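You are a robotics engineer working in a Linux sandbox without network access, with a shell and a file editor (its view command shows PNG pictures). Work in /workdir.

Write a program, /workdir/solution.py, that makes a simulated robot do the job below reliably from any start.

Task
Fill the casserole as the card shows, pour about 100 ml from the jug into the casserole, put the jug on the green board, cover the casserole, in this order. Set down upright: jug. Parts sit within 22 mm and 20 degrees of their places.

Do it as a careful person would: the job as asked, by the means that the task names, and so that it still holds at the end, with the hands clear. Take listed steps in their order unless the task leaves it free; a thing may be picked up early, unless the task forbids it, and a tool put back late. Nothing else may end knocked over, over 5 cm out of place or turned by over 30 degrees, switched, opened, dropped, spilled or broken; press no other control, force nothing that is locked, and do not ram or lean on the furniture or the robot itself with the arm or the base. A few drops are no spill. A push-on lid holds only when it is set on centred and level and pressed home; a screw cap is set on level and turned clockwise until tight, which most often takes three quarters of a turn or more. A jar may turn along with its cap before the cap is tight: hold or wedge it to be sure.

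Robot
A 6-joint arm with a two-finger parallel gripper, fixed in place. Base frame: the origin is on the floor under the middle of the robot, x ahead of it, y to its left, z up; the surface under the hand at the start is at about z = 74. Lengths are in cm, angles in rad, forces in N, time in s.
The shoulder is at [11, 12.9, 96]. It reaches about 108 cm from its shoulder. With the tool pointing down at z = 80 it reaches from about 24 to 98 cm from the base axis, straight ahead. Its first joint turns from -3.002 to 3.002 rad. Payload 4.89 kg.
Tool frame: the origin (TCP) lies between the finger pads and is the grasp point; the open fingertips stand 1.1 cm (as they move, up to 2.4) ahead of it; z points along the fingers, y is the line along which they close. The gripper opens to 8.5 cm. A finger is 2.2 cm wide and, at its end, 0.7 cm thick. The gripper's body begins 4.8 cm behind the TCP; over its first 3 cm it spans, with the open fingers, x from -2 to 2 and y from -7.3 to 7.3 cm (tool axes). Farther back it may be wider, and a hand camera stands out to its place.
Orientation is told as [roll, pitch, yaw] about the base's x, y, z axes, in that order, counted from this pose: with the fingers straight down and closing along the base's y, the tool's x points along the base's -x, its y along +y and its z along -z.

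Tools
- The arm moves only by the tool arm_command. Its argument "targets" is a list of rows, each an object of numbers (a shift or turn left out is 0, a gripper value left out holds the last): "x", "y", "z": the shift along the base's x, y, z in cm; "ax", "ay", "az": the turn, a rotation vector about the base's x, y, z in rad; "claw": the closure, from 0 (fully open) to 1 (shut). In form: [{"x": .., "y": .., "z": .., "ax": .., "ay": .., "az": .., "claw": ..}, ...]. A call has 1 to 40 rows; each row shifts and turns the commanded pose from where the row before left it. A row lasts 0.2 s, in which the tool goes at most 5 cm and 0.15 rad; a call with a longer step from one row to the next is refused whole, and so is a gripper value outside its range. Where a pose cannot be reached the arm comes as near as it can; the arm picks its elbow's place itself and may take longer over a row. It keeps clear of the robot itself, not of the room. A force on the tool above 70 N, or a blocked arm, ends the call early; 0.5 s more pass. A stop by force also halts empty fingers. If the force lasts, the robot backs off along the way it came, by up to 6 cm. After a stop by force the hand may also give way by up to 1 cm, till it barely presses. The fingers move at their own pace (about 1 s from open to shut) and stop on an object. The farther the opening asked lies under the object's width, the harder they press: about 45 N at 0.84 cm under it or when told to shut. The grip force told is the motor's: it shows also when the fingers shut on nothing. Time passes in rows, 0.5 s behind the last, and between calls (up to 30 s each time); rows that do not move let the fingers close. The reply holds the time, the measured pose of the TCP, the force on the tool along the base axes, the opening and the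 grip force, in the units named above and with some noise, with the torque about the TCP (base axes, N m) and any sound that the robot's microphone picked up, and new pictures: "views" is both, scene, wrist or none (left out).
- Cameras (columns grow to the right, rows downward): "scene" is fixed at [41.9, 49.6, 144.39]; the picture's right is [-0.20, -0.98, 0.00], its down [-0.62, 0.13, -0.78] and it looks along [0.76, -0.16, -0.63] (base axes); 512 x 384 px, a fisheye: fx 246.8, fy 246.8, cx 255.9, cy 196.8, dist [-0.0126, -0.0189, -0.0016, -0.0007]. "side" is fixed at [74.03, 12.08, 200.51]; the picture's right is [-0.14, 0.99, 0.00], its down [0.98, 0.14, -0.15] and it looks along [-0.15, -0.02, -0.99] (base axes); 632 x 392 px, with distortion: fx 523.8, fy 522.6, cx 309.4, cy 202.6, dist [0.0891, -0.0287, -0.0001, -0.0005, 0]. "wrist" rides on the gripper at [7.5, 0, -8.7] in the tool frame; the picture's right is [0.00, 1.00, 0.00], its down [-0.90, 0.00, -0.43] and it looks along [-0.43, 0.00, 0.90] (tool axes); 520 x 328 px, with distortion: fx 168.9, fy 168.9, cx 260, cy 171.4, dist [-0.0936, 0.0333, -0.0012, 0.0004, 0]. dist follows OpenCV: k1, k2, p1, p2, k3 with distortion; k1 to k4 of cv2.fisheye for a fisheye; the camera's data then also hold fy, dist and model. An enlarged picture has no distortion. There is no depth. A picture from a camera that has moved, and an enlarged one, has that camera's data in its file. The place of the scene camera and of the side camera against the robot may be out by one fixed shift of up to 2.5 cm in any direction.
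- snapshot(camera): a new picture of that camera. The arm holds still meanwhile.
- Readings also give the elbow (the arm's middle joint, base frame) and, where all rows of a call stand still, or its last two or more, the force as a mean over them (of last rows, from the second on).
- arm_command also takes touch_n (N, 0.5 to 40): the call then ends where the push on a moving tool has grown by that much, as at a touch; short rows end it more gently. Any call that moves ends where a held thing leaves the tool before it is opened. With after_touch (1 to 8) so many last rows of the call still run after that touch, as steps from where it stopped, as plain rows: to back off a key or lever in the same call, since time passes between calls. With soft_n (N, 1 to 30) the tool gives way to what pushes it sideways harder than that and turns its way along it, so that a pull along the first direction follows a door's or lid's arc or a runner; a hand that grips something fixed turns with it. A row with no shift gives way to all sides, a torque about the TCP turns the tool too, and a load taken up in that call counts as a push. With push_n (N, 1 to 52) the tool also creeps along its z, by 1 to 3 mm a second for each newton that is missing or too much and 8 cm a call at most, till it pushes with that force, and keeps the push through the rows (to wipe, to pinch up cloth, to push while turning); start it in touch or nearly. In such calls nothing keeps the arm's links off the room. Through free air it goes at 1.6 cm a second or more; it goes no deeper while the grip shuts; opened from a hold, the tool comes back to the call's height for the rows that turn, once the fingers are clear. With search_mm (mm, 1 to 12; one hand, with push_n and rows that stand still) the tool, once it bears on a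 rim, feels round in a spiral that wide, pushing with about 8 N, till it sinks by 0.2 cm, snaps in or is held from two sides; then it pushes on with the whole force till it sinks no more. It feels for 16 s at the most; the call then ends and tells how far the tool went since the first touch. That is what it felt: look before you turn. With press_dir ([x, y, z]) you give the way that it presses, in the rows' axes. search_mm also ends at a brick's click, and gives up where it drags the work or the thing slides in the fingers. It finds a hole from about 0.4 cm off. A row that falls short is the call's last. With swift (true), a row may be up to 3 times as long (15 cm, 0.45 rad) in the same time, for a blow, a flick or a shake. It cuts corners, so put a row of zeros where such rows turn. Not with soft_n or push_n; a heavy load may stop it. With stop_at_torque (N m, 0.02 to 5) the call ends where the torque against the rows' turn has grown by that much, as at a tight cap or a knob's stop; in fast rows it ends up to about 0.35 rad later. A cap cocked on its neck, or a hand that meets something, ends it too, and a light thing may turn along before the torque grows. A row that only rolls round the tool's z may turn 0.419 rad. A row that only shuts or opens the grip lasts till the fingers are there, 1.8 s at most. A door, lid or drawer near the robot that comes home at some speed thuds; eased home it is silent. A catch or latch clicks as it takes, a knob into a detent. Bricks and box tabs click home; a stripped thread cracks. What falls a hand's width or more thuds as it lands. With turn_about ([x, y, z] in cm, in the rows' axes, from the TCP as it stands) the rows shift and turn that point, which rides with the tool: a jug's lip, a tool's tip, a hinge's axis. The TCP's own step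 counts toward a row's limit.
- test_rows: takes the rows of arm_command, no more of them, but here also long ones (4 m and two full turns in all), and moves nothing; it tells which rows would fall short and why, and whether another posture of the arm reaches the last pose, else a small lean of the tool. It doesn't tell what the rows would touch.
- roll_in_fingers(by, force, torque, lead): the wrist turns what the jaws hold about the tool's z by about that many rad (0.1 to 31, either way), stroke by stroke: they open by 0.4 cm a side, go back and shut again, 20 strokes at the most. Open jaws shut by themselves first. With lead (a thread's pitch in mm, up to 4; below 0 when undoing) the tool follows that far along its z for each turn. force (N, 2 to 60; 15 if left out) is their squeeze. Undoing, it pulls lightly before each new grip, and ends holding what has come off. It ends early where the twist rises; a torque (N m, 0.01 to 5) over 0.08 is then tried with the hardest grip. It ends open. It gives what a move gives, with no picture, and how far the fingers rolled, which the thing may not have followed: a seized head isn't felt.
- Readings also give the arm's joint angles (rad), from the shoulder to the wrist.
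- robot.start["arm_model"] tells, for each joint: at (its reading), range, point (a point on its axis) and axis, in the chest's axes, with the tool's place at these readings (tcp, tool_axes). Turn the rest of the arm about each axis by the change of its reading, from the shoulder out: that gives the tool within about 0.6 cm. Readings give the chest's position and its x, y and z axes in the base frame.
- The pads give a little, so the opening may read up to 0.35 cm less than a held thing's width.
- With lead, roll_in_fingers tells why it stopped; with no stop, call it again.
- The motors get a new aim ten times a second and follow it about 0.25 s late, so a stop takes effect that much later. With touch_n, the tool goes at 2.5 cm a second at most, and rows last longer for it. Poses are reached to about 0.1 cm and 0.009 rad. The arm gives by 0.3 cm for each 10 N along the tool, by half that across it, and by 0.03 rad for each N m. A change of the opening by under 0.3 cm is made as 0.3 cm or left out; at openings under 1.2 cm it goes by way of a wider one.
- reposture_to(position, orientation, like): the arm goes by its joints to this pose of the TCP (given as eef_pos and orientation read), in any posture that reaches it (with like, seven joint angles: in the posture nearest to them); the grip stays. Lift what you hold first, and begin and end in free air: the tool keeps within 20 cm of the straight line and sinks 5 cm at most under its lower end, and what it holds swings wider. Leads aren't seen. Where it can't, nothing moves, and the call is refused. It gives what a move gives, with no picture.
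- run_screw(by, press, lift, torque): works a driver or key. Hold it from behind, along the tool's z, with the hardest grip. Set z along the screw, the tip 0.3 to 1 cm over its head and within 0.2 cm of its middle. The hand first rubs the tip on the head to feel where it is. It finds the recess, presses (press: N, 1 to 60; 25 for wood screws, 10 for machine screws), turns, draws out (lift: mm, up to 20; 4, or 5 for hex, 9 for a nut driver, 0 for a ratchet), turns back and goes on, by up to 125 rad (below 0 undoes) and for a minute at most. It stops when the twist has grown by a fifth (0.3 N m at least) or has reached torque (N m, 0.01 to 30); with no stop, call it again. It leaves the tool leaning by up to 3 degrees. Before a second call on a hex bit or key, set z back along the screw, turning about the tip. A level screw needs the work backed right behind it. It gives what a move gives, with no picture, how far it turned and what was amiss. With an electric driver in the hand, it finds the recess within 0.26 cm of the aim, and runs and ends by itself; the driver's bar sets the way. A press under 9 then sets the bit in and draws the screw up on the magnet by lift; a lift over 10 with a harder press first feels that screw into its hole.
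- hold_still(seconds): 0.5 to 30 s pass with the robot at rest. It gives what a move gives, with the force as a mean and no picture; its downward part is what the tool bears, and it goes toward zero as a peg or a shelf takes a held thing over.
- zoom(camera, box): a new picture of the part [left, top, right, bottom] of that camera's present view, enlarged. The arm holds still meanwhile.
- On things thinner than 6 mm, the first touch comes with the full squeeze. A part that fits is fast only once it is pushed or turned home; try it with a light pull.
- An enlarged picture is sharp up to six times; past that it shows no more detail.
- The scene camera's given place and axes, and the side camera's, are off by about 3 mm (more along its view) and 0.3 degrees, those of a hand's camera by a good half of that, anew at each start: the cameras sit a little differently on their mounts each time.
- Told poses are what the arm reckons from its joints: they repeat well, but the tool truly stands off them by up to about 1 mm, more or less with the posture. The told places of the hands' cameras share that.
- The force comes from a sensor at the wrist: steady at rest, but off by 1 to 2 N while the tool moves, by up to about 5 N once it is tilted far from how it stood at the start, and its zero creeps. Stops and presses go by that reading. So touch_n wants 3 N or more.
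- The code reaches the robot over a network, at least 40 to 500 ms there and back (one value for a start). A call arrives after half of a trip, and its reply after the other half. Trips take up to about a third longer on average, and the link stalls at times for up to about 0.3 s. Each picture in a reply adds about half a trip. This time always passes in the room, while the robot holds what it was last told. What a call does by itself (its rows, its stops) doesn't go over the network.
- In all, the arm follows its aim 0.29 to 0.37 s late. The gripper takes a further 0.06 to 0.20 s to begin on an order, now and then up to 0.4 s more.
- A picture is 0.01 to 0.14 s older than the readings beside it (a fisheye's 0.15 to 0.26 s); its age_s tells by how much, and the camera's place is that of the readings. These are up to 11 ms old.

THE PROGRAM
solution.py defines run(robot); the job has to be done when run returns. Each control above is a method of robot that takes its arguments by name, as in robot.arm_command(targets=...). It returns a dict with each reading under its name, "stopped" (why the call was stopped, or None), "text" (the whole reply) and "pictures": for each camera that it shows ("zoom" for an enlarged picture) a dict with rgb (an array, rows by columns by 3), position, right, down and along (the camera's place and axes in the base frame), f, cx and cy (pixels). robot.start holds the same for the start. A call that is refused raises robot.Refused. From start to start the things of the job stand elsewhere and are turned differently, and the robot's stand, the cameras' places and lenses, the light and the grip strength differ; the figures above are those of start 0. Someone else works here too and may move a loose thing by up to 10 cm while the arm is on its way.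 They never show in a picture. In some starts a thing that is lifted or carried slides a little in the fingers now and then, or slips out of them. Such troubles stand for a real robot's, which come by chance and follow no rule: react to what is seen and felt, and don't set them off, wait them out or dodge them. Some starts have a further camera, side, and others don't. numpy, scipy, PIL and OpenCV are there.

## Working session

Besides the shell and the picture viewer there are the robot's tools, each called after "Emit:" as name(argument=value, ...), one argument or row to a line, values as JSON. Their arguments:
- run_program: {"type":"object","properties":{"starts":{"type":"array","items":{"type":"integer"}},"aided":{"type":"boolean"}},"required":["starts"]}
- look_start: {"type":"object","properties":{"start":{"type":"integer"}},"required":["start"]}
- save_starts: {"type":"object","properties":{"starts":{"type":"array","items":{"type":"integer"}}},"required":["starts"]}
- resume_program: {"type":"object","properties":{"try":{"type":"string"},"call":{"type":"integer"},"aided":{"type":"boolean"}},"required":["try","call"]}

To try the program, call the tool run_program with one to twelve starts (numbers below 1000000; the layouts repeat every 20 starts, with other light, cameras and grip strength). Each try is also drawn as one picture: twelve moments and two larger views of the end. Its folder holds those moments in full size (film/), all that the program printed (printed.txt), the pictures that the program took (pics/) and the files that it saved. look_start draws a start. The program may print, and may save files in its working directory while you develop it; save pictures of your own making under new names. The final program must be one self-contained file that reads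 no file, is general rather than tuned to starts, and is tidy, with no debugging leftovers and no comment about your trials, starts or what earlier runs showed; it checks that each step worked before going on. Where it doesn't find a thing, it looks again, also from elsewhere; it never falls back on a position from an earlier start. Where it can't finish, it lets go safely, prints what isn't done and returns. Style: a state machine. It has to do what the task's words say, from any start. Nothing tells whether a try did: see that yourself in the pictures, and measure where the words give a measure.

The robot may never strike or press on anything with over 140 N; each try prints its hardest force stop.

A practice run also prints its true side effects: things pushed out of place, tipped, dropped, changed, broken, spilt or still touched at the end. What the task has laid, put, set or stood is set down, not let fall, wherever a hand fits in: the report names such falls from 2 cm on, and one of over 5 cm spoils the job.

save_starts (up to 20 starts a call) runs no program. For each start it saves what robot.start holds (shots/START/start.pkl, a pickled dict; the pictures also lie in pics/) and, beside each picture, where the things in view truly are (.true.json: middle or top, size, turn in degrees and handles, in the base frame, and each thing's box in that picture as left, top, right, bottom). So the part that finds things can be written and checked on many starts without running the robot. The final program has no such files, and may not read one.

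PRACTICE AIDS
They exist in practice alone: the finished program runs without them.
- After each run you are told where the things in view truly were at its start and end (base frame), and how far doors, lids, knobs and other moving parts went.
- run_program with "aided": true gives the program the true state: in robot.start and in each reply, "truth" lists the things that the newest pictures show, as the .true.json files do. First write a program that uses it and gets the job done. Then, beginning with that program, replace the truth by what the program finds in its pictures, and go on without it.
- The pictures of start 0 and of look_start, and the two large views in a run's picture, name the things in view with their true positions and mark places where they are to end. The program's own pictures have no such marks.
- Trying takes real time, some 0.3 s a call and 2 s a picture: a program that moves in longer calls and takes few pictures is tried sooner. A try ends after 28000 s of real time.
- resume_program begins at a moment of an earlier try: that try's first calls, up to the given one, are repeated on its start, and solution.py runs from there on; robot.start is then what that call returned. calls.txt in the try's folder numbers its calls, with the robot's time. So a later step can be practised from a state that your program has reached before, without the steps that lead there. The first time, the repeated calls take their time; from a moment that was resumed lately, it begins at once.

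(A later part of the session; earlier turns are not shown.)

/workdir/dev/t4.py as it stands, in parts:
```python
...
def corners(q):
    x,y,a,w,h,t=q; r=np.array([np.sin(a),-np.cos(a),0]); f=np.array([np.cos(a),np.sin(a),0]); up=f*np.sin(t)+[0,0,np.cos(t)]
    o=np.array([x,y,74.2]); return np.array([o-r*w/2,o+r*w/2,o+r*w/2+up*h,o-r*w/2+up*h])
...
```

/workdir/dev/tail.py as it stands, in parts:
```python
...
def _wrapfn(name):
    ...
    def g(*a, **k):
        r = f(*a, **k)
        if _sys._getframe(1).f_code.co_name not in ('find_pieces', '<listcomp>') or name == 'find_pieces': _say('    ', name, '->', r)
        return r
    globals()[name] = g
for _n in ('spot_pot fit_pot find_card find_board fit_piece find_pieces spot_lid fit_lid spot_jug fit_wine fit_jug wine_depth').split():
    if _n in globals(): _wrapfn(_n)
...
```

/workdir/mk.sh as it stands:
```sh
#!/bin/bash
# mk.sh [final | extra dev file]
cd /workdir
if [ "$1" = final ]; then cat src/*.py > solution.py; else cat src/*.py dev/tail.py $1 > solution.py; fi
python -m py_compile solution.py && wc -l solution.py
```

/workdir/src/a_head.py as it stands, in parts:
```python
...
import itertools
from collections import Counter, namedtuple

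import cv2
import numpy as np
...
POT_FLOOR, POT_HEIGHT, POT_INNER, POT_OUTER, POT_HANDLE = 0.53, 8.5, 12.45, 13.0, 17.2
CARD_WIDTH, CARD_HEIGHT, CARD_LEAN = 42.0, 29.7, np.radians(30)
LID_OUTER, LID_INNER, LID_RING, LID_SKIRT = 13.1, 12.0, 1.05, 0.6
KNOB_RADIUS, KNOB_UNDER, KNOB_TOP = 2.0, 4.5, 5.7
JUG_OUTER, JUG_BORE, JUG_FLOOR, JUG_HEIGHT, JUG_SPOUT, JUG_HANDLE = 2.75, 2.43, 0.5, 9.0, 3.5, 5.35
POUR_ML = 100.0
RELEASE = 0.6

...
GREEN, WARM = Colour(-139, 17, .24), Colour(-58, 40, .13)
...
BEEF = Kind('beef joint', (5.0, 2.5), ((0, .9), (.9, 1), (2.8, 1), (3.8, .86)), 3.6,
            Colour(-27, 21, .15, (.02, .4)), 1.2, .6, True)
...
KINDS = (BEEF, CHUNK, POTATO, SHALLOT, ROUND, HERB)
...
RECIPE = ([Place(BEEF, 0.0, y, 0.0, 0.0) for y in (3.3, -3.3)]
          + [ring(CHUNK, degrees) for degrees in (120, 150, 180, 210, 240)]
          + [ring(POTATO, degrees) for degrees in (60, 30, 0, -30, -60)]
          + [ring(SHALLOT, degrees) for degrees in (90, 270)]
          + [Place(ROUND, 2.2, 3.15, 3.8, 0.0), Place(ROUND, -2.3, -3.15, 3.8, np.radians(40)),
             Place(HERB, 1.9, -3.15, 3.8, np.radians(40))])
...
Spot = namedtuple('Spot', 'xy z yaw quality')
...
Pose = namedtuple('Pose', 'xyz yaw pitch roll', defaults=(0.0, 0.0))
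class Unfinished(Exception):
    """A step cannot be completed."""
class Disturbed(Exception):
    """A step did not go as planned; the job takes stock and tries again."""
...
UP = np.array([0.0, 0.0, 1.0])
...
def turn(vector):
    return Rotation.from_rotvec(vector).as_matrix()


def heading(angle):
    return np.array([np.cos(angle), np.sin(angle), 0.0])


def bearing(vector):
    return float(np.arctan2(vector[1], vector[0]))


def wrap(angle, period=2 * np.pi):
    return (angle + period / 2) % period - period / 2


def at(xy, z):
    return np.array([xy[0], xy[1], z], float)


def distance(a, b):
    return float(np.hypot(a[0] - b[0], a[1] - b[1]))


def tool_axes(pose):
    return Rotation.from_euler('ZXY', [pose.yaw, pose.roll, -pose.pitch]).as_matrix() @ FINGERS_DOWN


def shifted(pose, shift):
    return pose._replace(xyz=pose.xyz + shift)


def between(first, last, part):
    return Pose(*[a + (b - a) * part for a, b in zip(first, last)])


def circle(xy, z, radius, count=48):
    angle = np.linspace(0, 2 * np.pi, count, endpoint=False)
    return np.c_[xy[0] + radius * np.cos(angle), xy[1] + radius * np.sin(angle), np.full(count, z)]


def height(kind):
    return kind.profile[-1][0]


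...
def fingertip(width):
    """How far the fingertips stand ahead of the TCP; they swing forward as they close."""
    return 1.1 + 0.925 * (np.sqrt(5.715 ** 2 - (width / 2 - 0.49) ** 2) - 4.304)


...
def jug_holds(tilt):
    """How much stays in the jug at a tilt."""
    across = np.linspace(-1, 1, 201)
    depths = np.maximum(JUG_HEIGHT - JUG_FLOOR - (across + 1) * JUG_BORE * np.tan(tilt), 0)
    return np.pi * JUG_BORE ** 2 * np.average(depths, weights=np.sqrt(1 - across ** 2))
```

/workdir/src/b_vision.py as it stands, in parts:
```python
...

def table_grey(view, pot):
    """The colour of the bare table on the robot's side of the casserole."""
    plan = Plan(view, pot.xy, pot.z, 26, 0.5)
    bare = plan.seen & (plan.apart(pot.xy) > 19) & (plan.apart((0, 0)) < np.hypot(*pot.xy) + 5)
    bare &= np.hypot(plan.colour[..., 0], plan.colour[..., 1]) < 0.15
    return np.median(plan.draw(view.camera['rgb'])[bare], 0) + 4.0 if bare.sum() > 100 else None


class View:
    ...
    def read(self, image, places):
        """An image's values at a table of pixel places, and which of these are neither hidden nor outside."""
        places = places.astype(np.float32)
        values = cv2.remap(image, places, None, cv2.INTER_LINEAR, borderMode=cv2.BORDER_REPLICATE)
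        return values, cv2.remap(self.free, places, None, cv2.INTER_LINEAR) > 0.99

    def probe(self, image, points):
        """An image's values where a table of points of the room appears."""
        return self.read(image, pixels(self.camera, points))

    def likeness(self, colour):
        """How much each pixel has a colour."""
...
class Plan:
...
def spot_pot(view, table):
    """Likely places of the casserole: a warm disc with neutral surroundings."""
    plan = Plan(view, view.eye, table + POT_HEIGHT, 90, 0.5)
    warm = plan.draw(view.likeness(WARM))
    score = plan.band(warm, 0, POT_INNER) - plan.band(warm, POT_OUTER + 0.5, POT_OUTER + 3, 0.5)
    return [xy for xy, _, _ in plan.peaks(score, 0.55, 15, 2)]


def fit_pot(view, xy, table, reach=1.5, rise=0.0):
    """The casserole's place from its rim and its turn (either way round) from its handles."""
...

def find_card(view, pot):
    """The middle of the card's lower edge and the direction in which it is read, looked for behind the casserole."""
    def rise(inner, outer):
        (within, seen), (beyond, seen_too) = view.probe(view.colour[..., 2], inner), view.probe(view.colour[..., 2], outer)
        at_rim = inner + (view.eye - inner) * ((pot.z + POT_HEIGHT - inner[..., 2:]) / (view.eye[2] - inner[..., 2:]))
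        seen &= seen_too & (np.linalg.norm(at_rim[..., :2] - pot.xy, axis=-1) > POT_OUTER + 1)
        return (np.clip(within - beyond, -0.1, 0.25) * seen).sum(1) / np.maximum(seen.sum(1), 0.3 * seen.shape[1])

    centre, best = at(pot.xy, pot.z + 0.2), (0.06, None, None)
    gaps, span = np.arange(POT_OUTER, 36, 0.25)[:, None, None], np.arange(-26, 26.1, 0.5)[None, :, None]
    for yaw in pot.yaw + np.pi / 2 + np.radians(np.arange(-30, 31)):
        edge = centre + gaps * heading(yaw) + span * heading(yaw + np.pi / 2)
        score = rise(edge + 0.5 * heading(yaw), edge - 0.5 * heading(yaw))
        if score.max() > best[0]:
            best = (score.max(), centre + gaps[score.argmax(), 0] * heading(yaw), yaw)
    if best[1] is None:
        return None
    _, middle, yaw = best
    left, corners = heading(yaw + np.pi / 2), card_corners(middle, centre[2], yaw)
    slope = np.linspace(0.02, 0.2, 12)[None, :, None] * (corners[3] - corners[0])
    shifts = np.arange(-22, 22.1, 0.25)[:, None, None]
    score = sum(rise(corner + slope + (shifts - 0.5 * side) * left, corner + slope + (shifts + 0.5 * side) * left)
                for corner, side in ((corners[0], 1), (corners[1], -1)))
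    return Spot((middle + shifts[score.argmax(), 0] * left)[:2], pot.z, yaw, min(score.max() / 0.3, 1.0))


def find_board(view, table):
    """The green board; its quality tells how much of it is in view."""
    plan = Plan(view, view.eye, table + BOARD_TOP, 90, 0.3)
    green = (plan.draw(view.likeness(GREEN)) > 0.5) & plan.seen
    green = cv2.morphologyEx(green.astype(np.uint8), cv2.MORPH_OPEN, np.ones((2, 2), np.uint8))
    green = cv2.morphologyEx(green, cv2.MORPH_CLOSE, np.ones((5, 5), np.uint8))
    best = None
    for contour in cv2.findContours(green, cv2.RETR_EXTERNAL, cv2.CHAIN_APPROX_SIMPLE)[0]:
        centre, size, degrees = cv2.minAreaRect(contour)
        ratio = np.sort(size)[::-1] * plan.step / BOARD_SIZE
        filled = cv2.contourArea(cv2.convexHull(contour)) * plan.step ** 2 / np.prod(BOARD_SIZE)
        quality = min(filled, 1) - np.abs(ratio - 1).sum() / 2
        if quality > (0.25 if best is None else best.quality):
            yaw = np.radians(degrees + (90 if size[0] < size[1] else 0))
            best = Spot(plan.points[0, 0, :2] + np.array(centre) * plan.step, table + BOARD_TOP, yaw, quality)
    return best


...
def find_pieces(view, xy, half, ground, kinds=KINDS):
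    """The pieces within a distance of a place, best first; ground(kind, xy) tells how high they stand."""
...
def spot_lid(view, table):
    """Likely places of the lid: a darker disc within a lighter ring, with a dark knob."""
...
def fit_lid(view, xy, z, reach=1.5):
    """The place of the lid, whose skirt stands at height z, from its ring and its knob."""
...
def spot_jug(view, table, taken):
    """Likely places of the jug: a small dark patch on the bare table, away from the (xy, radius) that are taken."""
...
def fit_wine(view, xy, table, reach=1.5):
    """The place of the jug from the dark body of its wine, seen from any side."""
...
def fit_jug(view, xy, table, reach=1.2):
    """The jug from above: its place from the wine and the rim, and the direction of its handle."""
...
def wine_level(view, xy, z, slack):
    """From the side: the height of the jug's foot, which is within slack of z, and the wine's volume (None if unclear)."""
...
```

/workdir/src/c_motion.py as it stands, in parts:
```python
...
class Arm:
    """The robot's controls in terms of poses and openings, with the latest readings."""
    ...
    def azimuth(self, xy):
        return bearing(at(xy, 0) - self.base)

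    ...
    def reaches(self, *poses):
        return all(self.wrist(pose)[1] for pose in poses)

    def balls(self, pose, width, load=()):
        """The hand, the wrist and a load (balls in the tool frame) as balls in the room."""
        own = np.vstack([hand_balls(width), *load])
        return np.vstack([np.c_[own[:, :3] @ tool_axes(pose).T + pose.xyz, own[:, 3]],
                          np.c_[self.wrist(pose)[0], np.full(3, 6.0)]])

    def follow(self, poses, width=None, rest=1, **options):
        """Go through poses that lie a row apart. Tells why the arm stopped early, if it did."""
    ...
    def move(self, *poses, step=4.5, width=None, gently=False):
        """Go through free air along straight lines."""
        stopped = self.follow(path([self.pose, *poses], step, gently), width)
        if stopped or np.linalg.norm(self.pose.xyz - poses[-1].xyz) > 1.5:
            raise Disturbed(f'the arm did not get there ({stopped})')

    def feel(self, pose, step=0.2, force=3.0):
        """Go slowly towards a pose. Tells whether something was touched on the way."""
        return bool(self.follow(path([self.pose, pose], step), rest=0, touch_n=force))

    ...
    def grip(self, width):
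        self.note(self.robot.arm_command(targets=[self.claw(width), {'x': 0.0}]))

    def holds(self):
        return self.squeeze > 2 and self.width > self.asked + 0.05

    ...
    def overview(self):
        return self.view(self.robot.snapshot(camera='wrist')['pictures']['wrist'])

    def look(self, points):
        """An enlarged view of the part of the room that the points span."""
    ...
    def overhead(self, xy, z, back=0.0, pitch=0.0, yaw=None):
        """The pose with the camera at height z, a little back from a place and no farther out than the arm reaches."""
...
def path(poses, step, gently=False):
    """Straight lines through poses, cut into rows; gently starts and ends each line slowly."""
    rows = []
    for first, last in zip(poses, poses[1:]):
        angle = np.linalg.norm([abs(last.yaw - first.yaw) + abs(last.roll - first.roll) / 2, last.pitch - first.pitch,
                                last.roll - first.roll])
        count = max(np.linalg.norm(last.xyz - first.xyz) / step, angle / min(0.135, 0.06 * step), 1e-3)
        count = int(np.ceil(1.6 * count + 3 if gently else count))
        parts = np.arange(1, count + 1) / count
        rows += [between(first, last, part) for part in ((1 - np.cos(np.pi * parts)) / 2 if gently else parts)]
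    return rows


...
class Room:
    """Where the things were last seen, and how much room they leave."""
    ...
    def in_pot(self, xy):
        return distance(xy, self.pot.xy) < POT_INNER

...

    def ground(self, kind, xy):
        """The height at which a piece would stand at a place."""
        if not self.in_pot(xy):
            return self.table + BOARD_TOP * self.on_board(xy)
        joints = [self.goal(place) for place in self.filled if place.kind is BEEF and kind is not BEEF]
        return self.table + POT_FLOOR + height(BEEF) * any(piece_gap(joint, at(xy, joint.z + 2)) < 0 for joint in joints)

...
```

View /workdir/v/a.png

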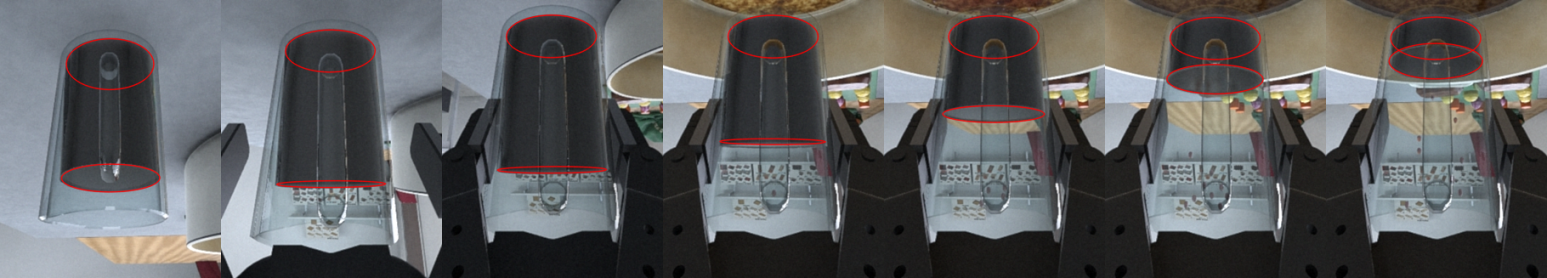

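```bash
cd /workdir && python - <<'E'
s=open('src/b_vision.py').read()
a=s.index("    score = sum(rise(corner"); b=s.index("def find_board")
s=s[:a]+'''    score = np.min([rise(corner + slope + (shifts - 0.5 * side) * left, corner + slope + (shifts + 0.5 * side) * left)
                    for corner, side in ((corners[0], 1), (corners[1], -1))], 0)
    return Spot((middle + shifts[score.argmax(), 0] * left)[:2], pot.z, yaw, min(score.max() / 0.12, 1.0))


'''+s[b:]
s=s.replace('''def find_card(''','''def track_pot(view, pot):
    """The casserole near where it was, from as much of its rim as shows; None if it does not."""
    shifts = sorted(itertools.product(np.arange(-12, 13, 4), repeat=2), key=np.linalg.norm)
    best = None
    for shift in shifts[:37]:
        seen = fit_pot(view, pot.xy + shift, pot.z, 2.5)
        inner, shown = view.probe(view.likeness(WARM), circle(seen.xy, pot.z + POT_HEIGHT, POT_INNER - 1.2)[None])
        quality = seen.quality * min(2 * (inner * shown).sum() / max(shown.sum(), 1), 1)
        if quality > (best.quality if best else 0.55):
            best = pot._replace(xy=seen.xy, quality=quality)
        if best and best.quality > 0.8:
            break
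    return best


def find_card(''')
open('src/b_vision.py','w').write(s)
E
cat > src/d_job.py <<'E'


# ---------------------------------------------------------------- planning grasps

LEANS = (0, 0.08, 0.14, 0.2, 0.28, 0.36, 0.45)


def pinch(piece, yaw, pitch, roll):
    """The pose with the pads round a piece and the fingertips just over its foot."""
    axes, half = tool_axes(Pose(UP, yaw, pitch, roll)), piece.kind.half[1]
    tip = fingertip(2 * half)
    lowest = min((axes @ [x, y, tip])[2] for x in (-1.1, 1.1) for y in (-half - 0.5, half + 0.5))
    xy = piece.xy - axes[:2, 2] * (tip - 0.8)
    return Pose(at(xy, piece.z + piece.kind.tips - lowest), yaw, pitch, roll)


def hand_yaws(arm, piece, first):
    """The headings with which a piece can be gripped; first is the one liked best if it is round."""
    outward = arm.azimuth(piece.xy)
    yaws = piece.yaw + np.pi * np.arange(2) if piece.kind.oriented else first + np.radians(np.arange(0, 360, 30))
    return outward + wrap(yaws - outward)


def gape(room, piece):
    """The opening with which the fingers come down round a piece."""
    return 2 * piece.kind.half[1] + (0.9 if room.in_pot(piece.xy) else 1.8)


def crowding(arm, room, pose, width, without=None):
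    """A cost for coming down on a pose with little room."""
    gap = min(room.gap(arm.balls(shifted(pose, rise * UP), width), without) for rise in (0, 2, 5))
    return 4 * max(0.4 - gap, 0) + 0.3 * max(1 - gap, 0)


def plan_put(arm, room, goal, take):
    """The cheapest pose for setting down what was taken in a pose, as (cost, pose), or None."""
    options = []
    for yaw in hand_yaws(arm, goal, bearing(goal.xy - room.pot.xy)):
        put = pinch(goal, yaw, take.pitch, 0.0 if goal.kind is BEEF else take.roll)
        if arm.reaches(put, shifted(put, 11 * UP)):
            twist = abs(yaw - take.yaw) + abs(yaw - arm.azimuth(goal.xy))
            options.append((crowding(arm, room, put, 2 * goal.kind.half[1] + RELEASE) + 0.03 * twist, put))
    return min(options, key=itemgetter(0), default=None)


def plan_take(arm, room, piece, goal, failed):
    """The cheapest pose for taking a piece to its goal, as (cost, pose), or None; failed lists (xy, yaw) tried."""
    outward, options = arm.azimuth(piece.xy), []
    for yaw in hand_yaws(arm, piece, outward):
        takes = (pinch(piece, yaw, lean * np.cos(outward - yaw), lean * np.sin(outward - yaw)) for lean in LEANS)
        take = next((take for take in takes if arm.reaches(take, shifted(take, 11 * UP))), None)
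        if take:
            tried = sum(distance(xy, piece.xy) < 2 and abs(wrap(yaw - old, np.pi)) < 0.4 for xy, old in failed)
            options.append((crowding(arm, room, take, gape(room, piece), piece) + 0.15 * abs(yaw - outward)
                            + abs(take.pitch) + 3 * abs(take.roll) + tried, take))
    plans = [(cost, take, plan_put(arm, room, goal, take)) for cost, take in sorted(options, key=itemgetter(0))[:3]]
    return min(((cost + put[0], take) for cost, take, put in plans if put), key=itemgetter(0), default=None)


def backed_off(pose, length):
    return shifted(pose, -length * tool_axes(pose)[:, 2])


def plan_jug_grasp(arm, room, xy, z, yaws, pitches):
    """A slanted pose with the TCP on the jug's axis that can be entered along the fingers, or None."""
    options, outward = [], arm.azimuth(xy)
    for yaw, pitch in itertools.product(outward + wrap(np.array(yaws) - outward), pitches):
        pose = Pose(at(xy, z + JUG_GRIP), yaw, pitch)
        way = [pose, backed_off(pose, 4), backed_off(pose, 9), shifted(pose, 11 * UP)]
        if arm.reaches(*way):
            gap = min(room.gap(arm.balls(each, arm.opening), room.jug) for each in way)
            options.append((3 * max(2 - gap, 0) - pitch + 0.2 * abs(yaw - arm.pose.yaw), gap, pose))
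    _, gap, pose = min(options, key=itemgetter(0), default=(0, 0, None))
    return pose if gap > 0.3 else None


def pouring(room, upright, sag, tilt):
    """The pose with the jug tilted forward, its lip just over a free part of the casserole's floor.

    upright is the hand's pose with the jug upright, and sag how far the jug has slid down in the fingers.
    """
    lip = tool_axes(upright).T @ (JUG_OUTER * heading(upright.yaw) + (JUG_HEIGHT - JUG_GRIP - sag) * UP)
    pose = Pose(at(room.pot.xy, room.table + max(7.2 + JUG_HEIGHT * np.cos(tilt), POT_HEIGHT + 1)), upright.yaw,
                upright.pitch - tilt)
    return shifted(pose, 4.5 * heading(upright.yaw) - tool_axes(pose) @ lip)


def plan_pour(arm, room, upright, sag):
    """The hand's upright pose from which to pour, best along the gap between the joints; None if there is none."""
    options, outward = [], arm.azimuth(room.pot.xy)
    for off in np.radians(np.arange(0, 360, 10)):
        pose = upright._replace(yaw=outward + wrap(room.pot.yaw + off - outward))
        way = [pouring(room, pose, sag, tilt) for tilt in np.linspace(0, MOST_TILT, 7)]
        if arm.reaches(*way):
            gap = min(room.gap(arm.balls(each, arm.width), room.jug) for each in way)
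            options.append((3 * max(1.5 - gap, 0) + abs(wrap(off, np.pi)) + 0.15 * abs(pose.yaw - upright.yaw), way[0]))
    return min(options, key=itemgetter(0), default=(0, None))[1]


def knob_pose(lid, yaw, pitch):
    pose = Pose(at(lid.xy, lid.z + KNOB_UNDER + 0.6), yaw, pitch)
    return backed_off(pose, fingertip(2 * KNOB_RADIUS) - 1.1)


# ---------------------------------------------------------------- the job

class Job:
    """The state machine: each state does one step, checks it and returns the next state."""

    def __init__(self, robot):
        self.arm, self.room = Arm(robot), Room()
        self.tries, self.failed = Counter(), []
        self.held = self.taken = self.chosen = None
        self.first_ml = self.left_ml = None
        self.sag = self.tilt = 0.0
        self.surveyed = self.inspected = self.poured = self.jug_put = self.covered = False

    def attempt(self, what, most):
        self.tries[what] += 1
        if self.tries[what] > most:
            raise Unfinished(f'could not {what}')
        return self.tries[what]

    def missing(self):
        return [place for place in RECIPE if place not in self.room.filled]

    def decide(self):
        if self.held == 'jug':
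            return self.put_jug if self.poured else self.pour
        if self.held == 'lid':
            return self.cover
        if self.held:
            return self.place_piece
        if not self.surveyed:
            return self.find_casserole
        if self.missing():
            return self.choose_piece
        if not self.inspected:
            return self.inspect_filling
        if not self.jug_put:
            return self.take_jug
        if not self.covered:
            return self.take_lid
        return self.finish

    # ------------------------------------------------------------ moving about

    def aloft(self, pose):
        """A pose raised so that the hand and what it holds clear everything but the card."""
        hang = {'jug': JUG_GRIP + self.sag + 2.2, 'lid': KNOB_TOP + 3.5}.get(self.held, 5.5)
        return pose._replace(xyz=at(pose.xyz, max(pose.xyz[2], self.room.table + POT_HEIGHT + hang)))

    def load(self):
        """What is held, as balls in the tool frame."""
        if not self.held:
            return ()
        axes = tool_axes(self.taken)
        if self.held == 'jug':
            return [np.r_[(2.8 - JUG_GRIP - self.sag) * UP @ axes, 3.0]]
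        if self.held == 'lid':
            return [np.r_[point @ axes, 1.5] for point in circle((0, 0), -KNOB_UNDER, LID_OUTER - 1.3, 24)]
        length, radius = self.held.half
        return [[side * (length - radius), 0, 3.3 - radius, radius] for side in (1, -1)]

    def travel(self, goal, width=None):
        """Rise if need be, go across by a way that clears the things, and come down on a pose."""
        arm, room = self.arm, self.room
        first, last = self.aloft(arm.pose), self.aloft(goal)
        middle = between(first, last, 0.5)
        inward = 0.3 * UP - heading(arm.azimuth(middle.xyz))
        for way in [[first, last]] + [[first, shifted(middle, pull * inward), last] for pull in (6, 12, 20)]:
            gaps = [room.gap(arm.balls(pose, max(arm.width, width or 0), self.load())) for pose in [first] + path(way, 4.5)]
            if min(gaps) > min(1.2, gaps[0], gaps[-1]) - 0.1:
                break
        way = [pose for pose, before in zip(way, [arm.pose] + way) if np.linalg.norm(pose.xyz - before.xyz) > 0.2]
        careful = self.held in ('jug', 'lid')
        arm.move(*way, goal, step=3.5 if careful else 4.5, width=width, gently=careful)

    def look_from(self, xy, rise, back, pitch=0.0, yaw=None):
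        """Bring the camera over a place, the fingers wide open if they are empty."""
        self.travel(self.arm.overhead(xy, self.room.table + rise, back, pitch, yaw), None if self.held else self.arm.opening)

    def lookouts(self, *shifts):
        """Views of the table from high over the casserole, shifted to its right and towards the card."""
        pot = self.room.pot
        for right, ahead in shifts:
            self.look_from(pot.xy + (turn(pot.yaw * UP) @ [right, ahead, 0])[:2], 50, 8)
            yield self.arm.overview()

    def keep_hold(self):
        if not self.arm.holds():
            raise Disturbed('what was held has left the fingers')

    # ------------------------------------------------------------ finding the way about

    def find_casserole(self):
        arm, room = self.arm, self.room
        self.attempt('find the casserole', 6)
        here = Pose(at(arm.pose.xyz, max(arm.pose.xyz[2], room.table + 34)), arm.pose.yaw)
        poses = [here] + [here._replace(yaw=arm.azimuth(here.xyz) + side, pitch=0.3) for side in (0.9, 0, -0.9)]
        poses += [Pose(at(arm.base + 52 * heading(yaw), room.table + 44), yaw, 0.2) for yaw in (-0.3, -0.9, 0.2)]
        for pose in filter(arm.reaches, poses):
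            self.travel(pose)
            for xy in spot_pot(arm.overview(), room.table):
                pot = fit_pot(arm.look(circle(xy, room.table + 6, 20)), xy, room.table, 2.5, 1.0)
                if pot.quality > 0.7 and self.measure_casserole(pot.xy):
                    return self.decide if self.surveyed else self.find_card
        return self.find_casserole

    def measure_casserole(self, xy):
        """Take the casserole's place and turn from above. Tells whether it was there."""
        arm, room = self.arm, self.room
        for aside in (0, 0.6):
            self.look_from(xy, 40, 8, yaw=arm.azimuth(xy) + aside)
            view = arm.look(circle(xy, room.table + 4, 24))
            pot = fit_pot(view, xy, room.table, 2.5, 0.0 if self.surveyed else 2.0)
            if pot.quality > 0.7 and pot.yaw is not None:
                right = (room.card.yaw if room.card else arm.azimuth(pot.xy)) - np.pi / 2
                room.pot = pot._replace(yaw=right + wrap(pot.yaw - right, np.pi))
                arm.grey = table_grey(view, pot, arm.grey)
                return True
        return False

    def find_card(self):
        room = self.room
        for back, aside in ((10, 0), (16, 0.3), (6, -0.3)):
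            self.look_from(room.pot.xy, 40, back, 0.3, room.pot.yaw + np.pi / 2 + aside)
            card = find_card(self.arm.overview(), room.pot)
            if card and card.quality > 0.6:
                room.card = card
                return self.feel_floor
        raise Unfinished('could not find the card')

    def feel_floor(self):
        """Take the table's height from a touch on the floor of the empty casserole."""
        arm, room = self.arm, self.room
        expected = Pose(at(room.pot.xy, room.pot.z + POT_FLOOR + fingertip(2.0)), arm.pose.yaw)
        self.travel(self.aloft(expected), 2.0)
        if not self.casserole_in_place():
            return self.find_casserole
        arm.move(shifted(expected, 2.0 * UP), step=3.5)
        touched = arm.feel(shifted(expected, -2 * UP))
        table = arm.pose.xyz[2] - fingertip(arm.width) - POT_FLOOR
        if not touched or abs(table - room.pot.z) > 1.8:
            raise Disturbed('the floor of the casserole is not where it was seen')
        room.table, self.surveyed = table, True
        return self.decide if self.measure_casserole(room.pot.xy) else self.find_casserole

    def casserole_in_place(self):
        pot = track_pot(self.arm.overview(), self.room.pot)
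        return bool(pot) and distance(pot.xy, self.room.pot.xy) < 0.7

    def survey_board(self):
        """Take the board's place and the pieces on and round it from above. Tells whether it was found."""
        arm, room = self.arm, self.room
        searched = (find_board(view, room.table) for view in self.lookouts((0, 0), (25, -8), (45, -15), (-20, -10)))
        for board in itertools.chain([room.board], searched):
            for _ in range(2):
                if board:
                    self.look_from(board.xy, 42, 10, -0.05)
                    view = arm.look(circle(board.xy, room.table + 2, 23))
                    board = find_board(view, room.table)
                if board and board.quality > 0.8:
                    room.board = board
                    self.note_pieces(view, board.xy, 24)
                    return True
        return False

    def note_pieces(self, view, xy, half, kinds=KINDS):
        """Renew the list of loose pieces for a round part of the room."""
        room = self.room
        goals = [room.goal(place) for place in room.filled]
        inside = room.in_pot(xy)
        room.loose = [piece for piece in room.loose if distance(piece.xy, xy) > half or piece.kind not in kinds]
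        room.loose += [piece for piece in find_pieces(view, xy, half, room.ground, kinds)
                       if room.in_pot(piece.xy) == inside and not room.on_card(piece.xy)
                       and all(distance(piece.xy, goal.xy) > 2 for goal in goals if goal.kind.colour == piece.kind.colour)]

    # ------------------------------------------------------------ filling

    def choose_piece(self):
        """Pick a piece for the next place: the farthest first, as the first places suit a leaning hand best."""
        arm, room, place = self.arm, self.room, self.missing()[0]
        options = []
        for piece in room.loose:
            plan = piece.kind is place.kind and plan_take(arm, room, piece, room.goal(place), self.failed)
            if plan:
                merit = 0.05 * distance(piece.xy, arm.base) + 2 * piece.quality + 5 * room.in_pot(piece.xy)
                options.append((plan[0] - merit, piece, plan[1]))
        if not options:
            return self.search_piece
        _, self.chosen, self.taken = min(options, key=itemgetter(0))
        return self.take_piece

    def search_piece(self):
        """Look for the next piece on the board, then in the casserole, then all over the table."""
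        arm, room, place = self.arm, self.room, self.missing()[0]
        self.attempt(f'find {name_of(place)}', 5)

        def found():
            return any(piece.kind is place.kind for piece in room.loose)

        self.survey_board()
        if not found():
            self.look_into_casserole()
        if not found():
            for view in self.lookouts((22, -10), (0, -22), (45, -12), (-25, -10)):
                self.note_pieces(view, view.eye[:2] + 8 * heading(arm.pose.yaw)[:2], 35, [place.kind])
                if found():
                    break
        return self.choose_piece

    def take_piece(self):
        arm, room, place, piece = self.arm, self.room, self.missing()[0], self.chosen
        self.attempt(f'take {name_of(place)}', 10)
        kind = piece.kind
        self.travel(self.aloft(self.taken), gape(room, piece))
        view = arm.look(circle(piece.xy, piece.z + 1, kind.half[0] + 5))
        seen = find_pieces(view, piece.xy, 3, room.ground, [other for other in KINDS if other.colour == kind.colour])
        room.loose = [other for other in room.loose if other is not piece]
        if not seen or seen[0].kind is not kind:
            raise Disturbed(f'the {kind.name} is no longer where it was')
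        piece = seen[0]
        plan = plan_take(arm, room, piece, room.goal(place), self.failed)
        if not plan:
            return self.choose_piece
        self.taken = take = plan[1]
        self.failed.append((piece.xy, take.yaw))
        arm.move(self.aloft(take), shifted(take, (height(kind) + 0.5) * UP), step=3.5)
        if arm.feel(take, step=0.5, force=4) and arm.pose.xyz[2] > take.xyz[2] + 0.4:
            raise Disturbed(f'the fingers met something over the {kind.name}')
        arm.grip(2 * kind.half[1] - kind.squeeze)
        if arm.squeeze < 5:
            arm.grip(arm.asked - 0.3)
        if not arm.holds():
            raise Disturbed(f'the fingers closed on no {kind.name}')
        self.held = kind
        self.failed.pop()
        arm.move(self.aloft(take), step=3)
        self.keep_hold()
        return self.place_piece

    def place_piece(self):
        arm, room, place = self.arm, self.room, self.missing()[0]
        self.attempt(f'place {name_of(place)}', 10)
        plan = plan_put(arm, room, room.goal(place), self.taken)
        if not plan:
            raise Unfinished(f'the place of {name_of(place)} is out of reach')
        put = plan[1]
        self.travel(self.aloft(put))
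        self.keep_hold()
        if not self.casserole_in_place():
            return self.find_casserole
        arm.move(shifted(put, 2.2 * UP), step=3.5)
        arm.feel(shifted(put, -1.0 * UP), step=0.25)
        self.keep_hold()
        arm.grip(max(arm.width + 0.7, 2 * place.kind.half[1] + RELEASE))
        self.held = None
        room.filled.append(place)
        arm.move(self.aloft(put), step=3.5)
        return self.check_piece

    def check_piece(self):
        room = self.room
        view = self.arm.look(circle(room.pot.xy, room.table + 2, 12))
        if not self.in_place(view, room.filled[-1]):
            self.look_into_casserole()
        return self.decide

    def in_place(self, view, place):
        goal = self.room.goal(place)
        seen = find_pieces(view, goal.xy, 3, lambda kind, xy: goal.z, [place.kind])
        return bool(seen) and distance(seen[0].xy, goal.xy) < 1.4 and (
            not place.kind.oriented or abs(wrap(seen[0].yaw - goal.yaw, np.pi)) < np.radians(16))

    def look_into_casserole(self):
        """Strike off the places that are not filled as they should be, and note the pieces that lie astray."""
        arm, room = self.arm, self.room
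        doubted = [place for place in room.filled if place.kind is not BEEF or not any(other.rise for other in room.filled)]
        for back, aside in ((1, 0), (6, 0.7), (6, -0.7)):
            self.look_from(room.pot.xy, 31, back, -0.15, arm.azimuth(room.pot.xy) + aside)
            view = arm.look(circle(room.pot.xy, room.table + 6, 15))
            pot = track_pot(view, room.pot)
            if not pot or distance(pot.xy, room.pot.xy) > 0.7:
                raise Moved('the casserole has moved')
            doubted = [place for place in doubted if not self.in_place(view, place)]
            if not doubted:
                break
        room.filled = [place for place in room.filled if place not in doubted]
        self.note_pieces(view, room.pot.xy, POT_INNER, [kind for kind in KINDS if any(place.kind is kind for place in self.missing())])

    def inspect_filling(self):
        self.attempt('get the filling right', 5)
        self.look_into_casserole()
        self.inspected = not self.missing()
        if self.inspected and not self.survey_board():
            raise Unfinished('could not find the board')
        return self.decide

    # ------------------------------------------------------------ pouring

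    def search_jug_and_lid(self):
        arm, room = self.arm, self.room
        for view in self.lookouts((-15, -8), (0, -18), (-30, -12), (25, -12)):
            for xy in spot_lid(view, room.table):
                lid = room.lid or fit_lid(arm.look(circle(xy, room.table + 2, 17)), xy, room.table)
                room.lid = lid if lid.quality > 0.7 else None
            taken = [(room.pot.xy, POT_OUTER + 2)] + ([(room.lid.xy, LID_OUTER + 2)] if room.lid else [])
            for xy in spot_jug(view, room.table, taken):
                jug = room.jug or fit_wine(arm.look(circle(xy, room.table + 4, 10)), xy, room.table)
                room.jug = jug if jug.quality > 0.6 and not room.on_card(jug.xy) else None
            if room.jug and room.lid:
                break
        return self.decide

    def take_jug(self):
        arm, room = self.arm, self.room
        tries = self.attempt('find and take the jug', 12)
        if not room.jug:
            return self.search_jug_and_lid
        xy, z = room.jug.xy, room.ground(BEEF, room.jug.xy)
        self.look_from(xy, 27, 0, -0.2, arm.azimuth(xy) + 0.5 * (tries % 3 - 2) * (tries > 2))
        jug = fit_jug(arm.look(circle(xy, z + 8, 7)), xy, z)
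        room.jug = jug if jug.quality > 0.6 else None
        if not room.jug:
            return self.search_jug_and_lid
        take = plan_jug_grasp(arm, room, jug.xy, z, [jug.yaw + np.pi], np.radians([45, 37, 29, 20]))
        if not take:
            raise Unfinished('there is no room to take the jug')
        self.travel(self.aloft(backed_off(take, 9)))
        arm.move(backed_off(take, 9), step=2.5)
        view = arm.look(np.vstack([circle(jug.xy, z + rise, 5) for rise in (-1, JUG_HEIGHT + 1)]))
        seen = fit_wine(view, jug.xy, z)
        if seen.quality < 0.5 or distance(seen.xy, jug.xy) > 1:
            raise Disturbed('the jug is no longer where it was')
        self.note_wine(wine_level(view, jug.xy, z, 0.5)[1])
        if arm.feel(take, step=0.5) and np.linalg.norm(arm.pose.xyz - take.xyz) > 0.5:
            arm.move(backed_off(take, 9), step=2.5)
            raise Disturbed('the fingers met something on the way to the jug')
        arm.grip(2 * JUG_OUTER - 1.2)
        if not arm.holds() or abs(arm.width - 2 * JUG_OUTER) > 0.5:
            self.let_go_of_jug()
            raise Disturbed('the fingers did not close on the jug')
        self.held, self.taken, self.sag, room.jug = 'jug', take, 0.0, None
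        arm.move(self.aloft(take), step=3, gently=True)
        self.keep_hold()
        return self.decide

    def note_wine(self, ml):
        if ml is not None:
            self.first_ml, self.left_ml = self.first_ml or ml, ml

    def read_held_jug(self):
        """Take the wine's level and how far the jug has slid. Tells whether the level was clear."""
        arm = self.arm
        foot = arm.pose.xyz[2] - JUG_GRIP
        view = arm.look(np.vstack([circle(arm.pose.xyz, foot + rise, 4) for rise in (-3, JUG_HEIGHT)]))
        seen, ml = wine_level(view, arm.pose.xyz[:2], foot - self.sag, 1.8)
        self.sag = foot - seen
        self.note_wine(ml)
        return ml is not None

    def pour(self):
        arm, room = self.arm, self.room
        self.attempt('pour the wine', 8)
        upright = plan_pour(arm, room, self.taken, self.sag)
        if not upright:
            raise Unfinished('there is no room to pour')
        self.travel(self.aloft(shifted(upright, 3 * UP)))
        self.keep_hold()
        pot = track_pot(arm.overview(), room.pot)
        if not pot or distance(pot.xy, room.pot.xy) > 1.5:
            room.pot = pot or room.pot
            return self.pour
        self.read_held_jug()
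        if self.first_ml is None:
            raise Unfinished('could not see how much wine there is')
        aim = max(self.first_ml - POUR_ML, 0)
        lag = self.left_ml - jug_holds(self.tilt) if self.tilt else 2.0
        start, self.tilt = max(tilt_for(self.left_ml) - 0.12, 0), tilt_for(aim - lag)

        def tilts(first, last, step):
            return [pouring(room, upright, self.sag, tilt) for tilt in np.linspace(first, last, int(abs(last - first) / step) + 2)]

        arm.move(pouring(room, upright, self.sag, 0), step=2)
        stopped = arm.follow(tilts(0, start, 0.06) + tilts(start, self.tilt, 0.018), rest=6)
        stopped = arm.follow(tilts(upright.pitch - arm.pose.pitch, 0, 0.08), rest=3) or stopped
        if stopped:
            raise Disturbed(f'the pour was cut short ({stopped})')
        self.keep_hold()
        if not self.read_held_jug():
            self.left_ml = aim
        self.poured = self.left_ml < aim + 6 or self.tilt >= MOST_TILT
        return self.decide

    def let_go_of_jug(self):
        self.arm.grip(self.arm.opening)
        self.held = None
        self.arm.move(backed_off(self.arm.pose, 9), step=2)

    def put_jug(self):
        arm, room, board = self.arm, self.room, self.room.board
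        self.attempt('put the jug on the board', 5)
        put = plan_jug_grasp(arm, room, board.xy, board.z, np.radians(np.arange(0, 360, 15)), [self.taken.pitch])
        if not put:
            raise Unfinished('there is no room to put the jug on the board')
        self.travel(self.aloft(put))
        self.keep_hold()
        self.read_held_jug()
        arm.move(shifted(put, (max(self.sag, 0) + 1.5) * UP), step=3, gently=True)
        if not arm.feel(shifted(put, -1.5 * UP)):
            raise Disturbed('the jug did not touch down')
        room.jug = Spot(board.xy, board.z, put.yaw + np.pi, 1.0)
        self.let_go_of_jug()
        return self.check_jug

    def check_jug(self):
        """The jug is to stand upright in the middle of the board."""
        arm, room = self.arm, self.room
        if not self.survey_board():
            raise Unfinished('could not find the board')
        jug = fit_wine(arm.look(circle(room.jug.xy, room.board.z + 4, 9)), room.jug.xy, room.board.z)
        self.jug_put = jug.quality > 0.5 and distance(jug.xy, room.board.xy) < 2
        return self.decide

    # ------------------------------------------------------------ covering

    def take_lid(self):
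        arm, room = self.arm, self.room
        self.attempt('find and take the lid', 10)
        if not room.lid:
            return self.search_jug_and_lid
        self.look_from(room.lid.xy, room.lid.z - room.table + 29, 4)
        lid = fit_lid(arm.look(circle(room.lid.xy, room.lid.z + 2, 16)), room.lid.xy, room.lid.z)
        room.lid = lid if lid.quality > 0.7 else None
        if not room.lid:
            return self.search_jug_and_lid
        takes = (knob_pose(lid, arm.azimuth(lid.xy), lean) for lean in LEANS)
        take = next((take for take in takes if arm.reaches(take, shifted(take, 12 * UP))), None)
        if not take:
            raise Unfinished('the lid is out of reach')
        arm.move(shifted(take, 6 * UP), width=2 * KNOB_RADIUS + 2.5)
        seen = fit_lid(arm.overview(), lid.xy, lid.z)
        if seen.quality < 0.5 or distance(seen.xy, lid.xy) > 0.7:
            raise Disturbed('the lid is no longer where it was')
        arm.move(shifted(take, 2.5 * UP), step=2)
        if arm.feel(take, step=0.4) and arm.pose.xyz[2] > take.xyz[2] + 0.5:
            raise Disturbed('the fingers met something over the knob')
        arm.grip(2 * KNOB_RADIUS - 1.2)
        if not arm.holds() or abs(arm.width - 2 * KNOB_RADIUS) > 0.7:
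            raise Disturbed('the fingers did not close on the knob')
        self.held, self.taken, room.lid = 'lid', take, None
        arm.move(self.aloft(take), step=3, gently=True)
        self.keep_hold()
        return self.cover

    def cover(self):
        arm, room = self.arm, self.room
        self.attempt('put the lid on', 8)
        seat = Spot(room.pot.xy, room.table + POT_HEIGHT - LID_SKIRT, 0.0, 1.0)
        put = knob_pose(seat, arm.azimuth(seat.xy), self.taken.pitch)
        self.travel(shifted(put, 9 * UP))
        self.keep_hold()
        view = arm.overview()
        pot = track_pot(view, room.pot)
        if not pot or distance(pot.xy, room.pot.xy) > 1.5:
            room.pot = pot or room.pot
            return self.cover
        lid = fit_lid(view, seat.xy, seat.z + 9, 1.0)
        put = shifted(put, at(pot.xy - lid.xy, 0))
        arm.move(shifted(put, 2 * UP), step=2.5, gently=True)
        arm.feel(shifted(put, -1.5 * UP), force=5)
        print('seat', arm.pose.xyz - put.xyz)
        arm.grip(2 * KNOB_RADIUS + 2.5)
        self.held, room.lid = None, seat
        arm.move(shifted(put, 6 * UP), step=2.5)
        return self.check_lid

    def check_lid(self):
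        arm, room = self.arm, self.room
        self.look_from(room.pot.xy, 40, 8)
        lid = fit_lid(arm.look(circle(room.pot.xy, room.lid.z, 19)), room.lid.xy, room.lid.z)
        self.covered = lid.quality > 0.7 and distance(lid.xy, room.pot.xy) < 0.7
        return self.decide

    def finish(self):
        print(f'Done: filled, {self.first_ml - self.left_ml:.0f} ml poured, the jug on the board, the lid on.')

    # ------------------------------------------------------------ when things go wrong

    def recover(self):
        arm = self.arm
        self.attempt('go on after so many upsets', 40)
        if self.held and not arm.holds():
            self.held = None
        if not self.held:
            arm.grip(arm.width + 0.8)
        arm.move(self.aloft(arm.pose), step=2.5)
        if self.surveyed and not self.held and self.missing():
            return self.search_piece
        return self.decide

    def give_up(self, reason):
        print(f'Not finished: {reason}.')


def run(robot):
    job = Job(robot)
    state = job.decide
    try:
        while state:
            try:
                state = state()
            except Disturbed as upset:
                print(f'Trying again: {upset}.')
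                state = job.recover
    except (Unfinished, robot.Refused) as reason:
        job.give_up(reason)
E
python - <<'E'
s=open('/workdir/src/d_job.py').read()
s=s.replace('''            if not pot or distance(pot.xy, room.pot.xy) > 0.7:
                raise Moved('the casserole has moved')
''','''            if not pot or distance(pot.xy, room.pot.xy) > 0.7:
                self.measure_casserole((pot or room.pot).xy)
                raise Disturbed('the casserole has moved')
''')
open('/workdir/src/d_job.py','w').write(s)
s=open('/workdir/src/a_head.py').read()
s=s.replace("from collections import Counter, namedtuple\n","from collections import Counter, namedtuple\nfrom operator import itemgetter\n")
s=s.replace("POUR_ML = 100.0\nRELEASE = 0.6","POUR_ML, MOST_TILT = 100.0, np.radians(92)\nJUG_GRIP = 5.6\nRELEASE = 0.6")
s=s.replace('''def height(kind):''','''def name_of(place):
    return f'the {place.kind.name} for place {RECIPE.index(place) + 1}'


def height(kind):''')
s=s.replace("JUG_BORE * np.tan(tilt), 0)","JUG_BORE * np.tan(min(tilt, 1.57)), 0)")
s+='''

def tilt_for(ml):
    """The tilt at which so much stays in the jug."""
    tilts = np.linspace(np.pi / 2, 0, 181)
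    return MOST_TILT if ml < 1 else float(np.interp(ml, [jug_holds(tilt) for tilt in tilts], tilts))
'''
open('/workdir/src/a_head.py','w').write(s)
s=open('/workdir/src/b_vision.py').read()
s=s.replace("def table_grey(view, pot):","def table_grey(view, pot, otherwise):").replace("if bare.sum() > 100 else None","if bare.sum() > 100 else otherwise")
open('/workdir/src/b_vision.py','w').write(s)
s=open('/workdir/src/c_motion.py').read()
s=s.replace('''    def ground(self''','''    def on_card(self, xy):
        ahead, aside, _ = at(xy - self.card.xy, 0) @ turn(self.card.yaw * UP)
        return ahead > 0 and abs(aside) < CARD_WIDTH / 2

    def ground(self''')
s=s.replace('''    for first, last in zip(poses, poses[1:]):
        angle =''','''    for first, last in zip(poses, poses[1:]):
        angle =''')
s=s.replace('''        count = max(np.linalg.norm(last.xyz - first.xyz) / step, angle / min(0.135, 0.06 * step), 1e-3)
        count = int(np.ceil(1.6 * count + 3 if gently else count))
''','''        count = max(np.linalg.norm(last.xyz - first.xyz) / step, angle / min(0.135, 0.06 * step), 1e-3)
        count = int(np.ceil(1.6 * count + 2 * min(count, 1) if gently else count))
''')
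open('/workdir/src/c_motion.py','w').write(s)
s=open('/workdir/dev/tail.py').read()
s=s.replace("fit_jug wine_depth","fit_jug wine_level track_pot").replace("not in ('find_pieces', '<listcomp>')","not in ('find_pieces', '<listcomp>', 'track_pot')")
open('/workdir/dev/tail.py','w').write(s)
E
cat > dev/x_nofill.py <<'E'
def DEV(job):
    job.missing=lambda: []
    job.look_into_casserole=lambda: None
E
./mk.sh; python -m pyflakes solution.py 2>&1 | head
```

```text
1487 solution.py
python3.13: No module named pyflakes
```

```bash
cd /workdir && ./mk.sh dev/x_nofill.py; wc -l src/*
```

```text
1490 solution.py
  198 src/a_head.py
  410 src/b_vision.py
  198 src/c_motion.py
  619 src/d_job.py
 1425 total
```

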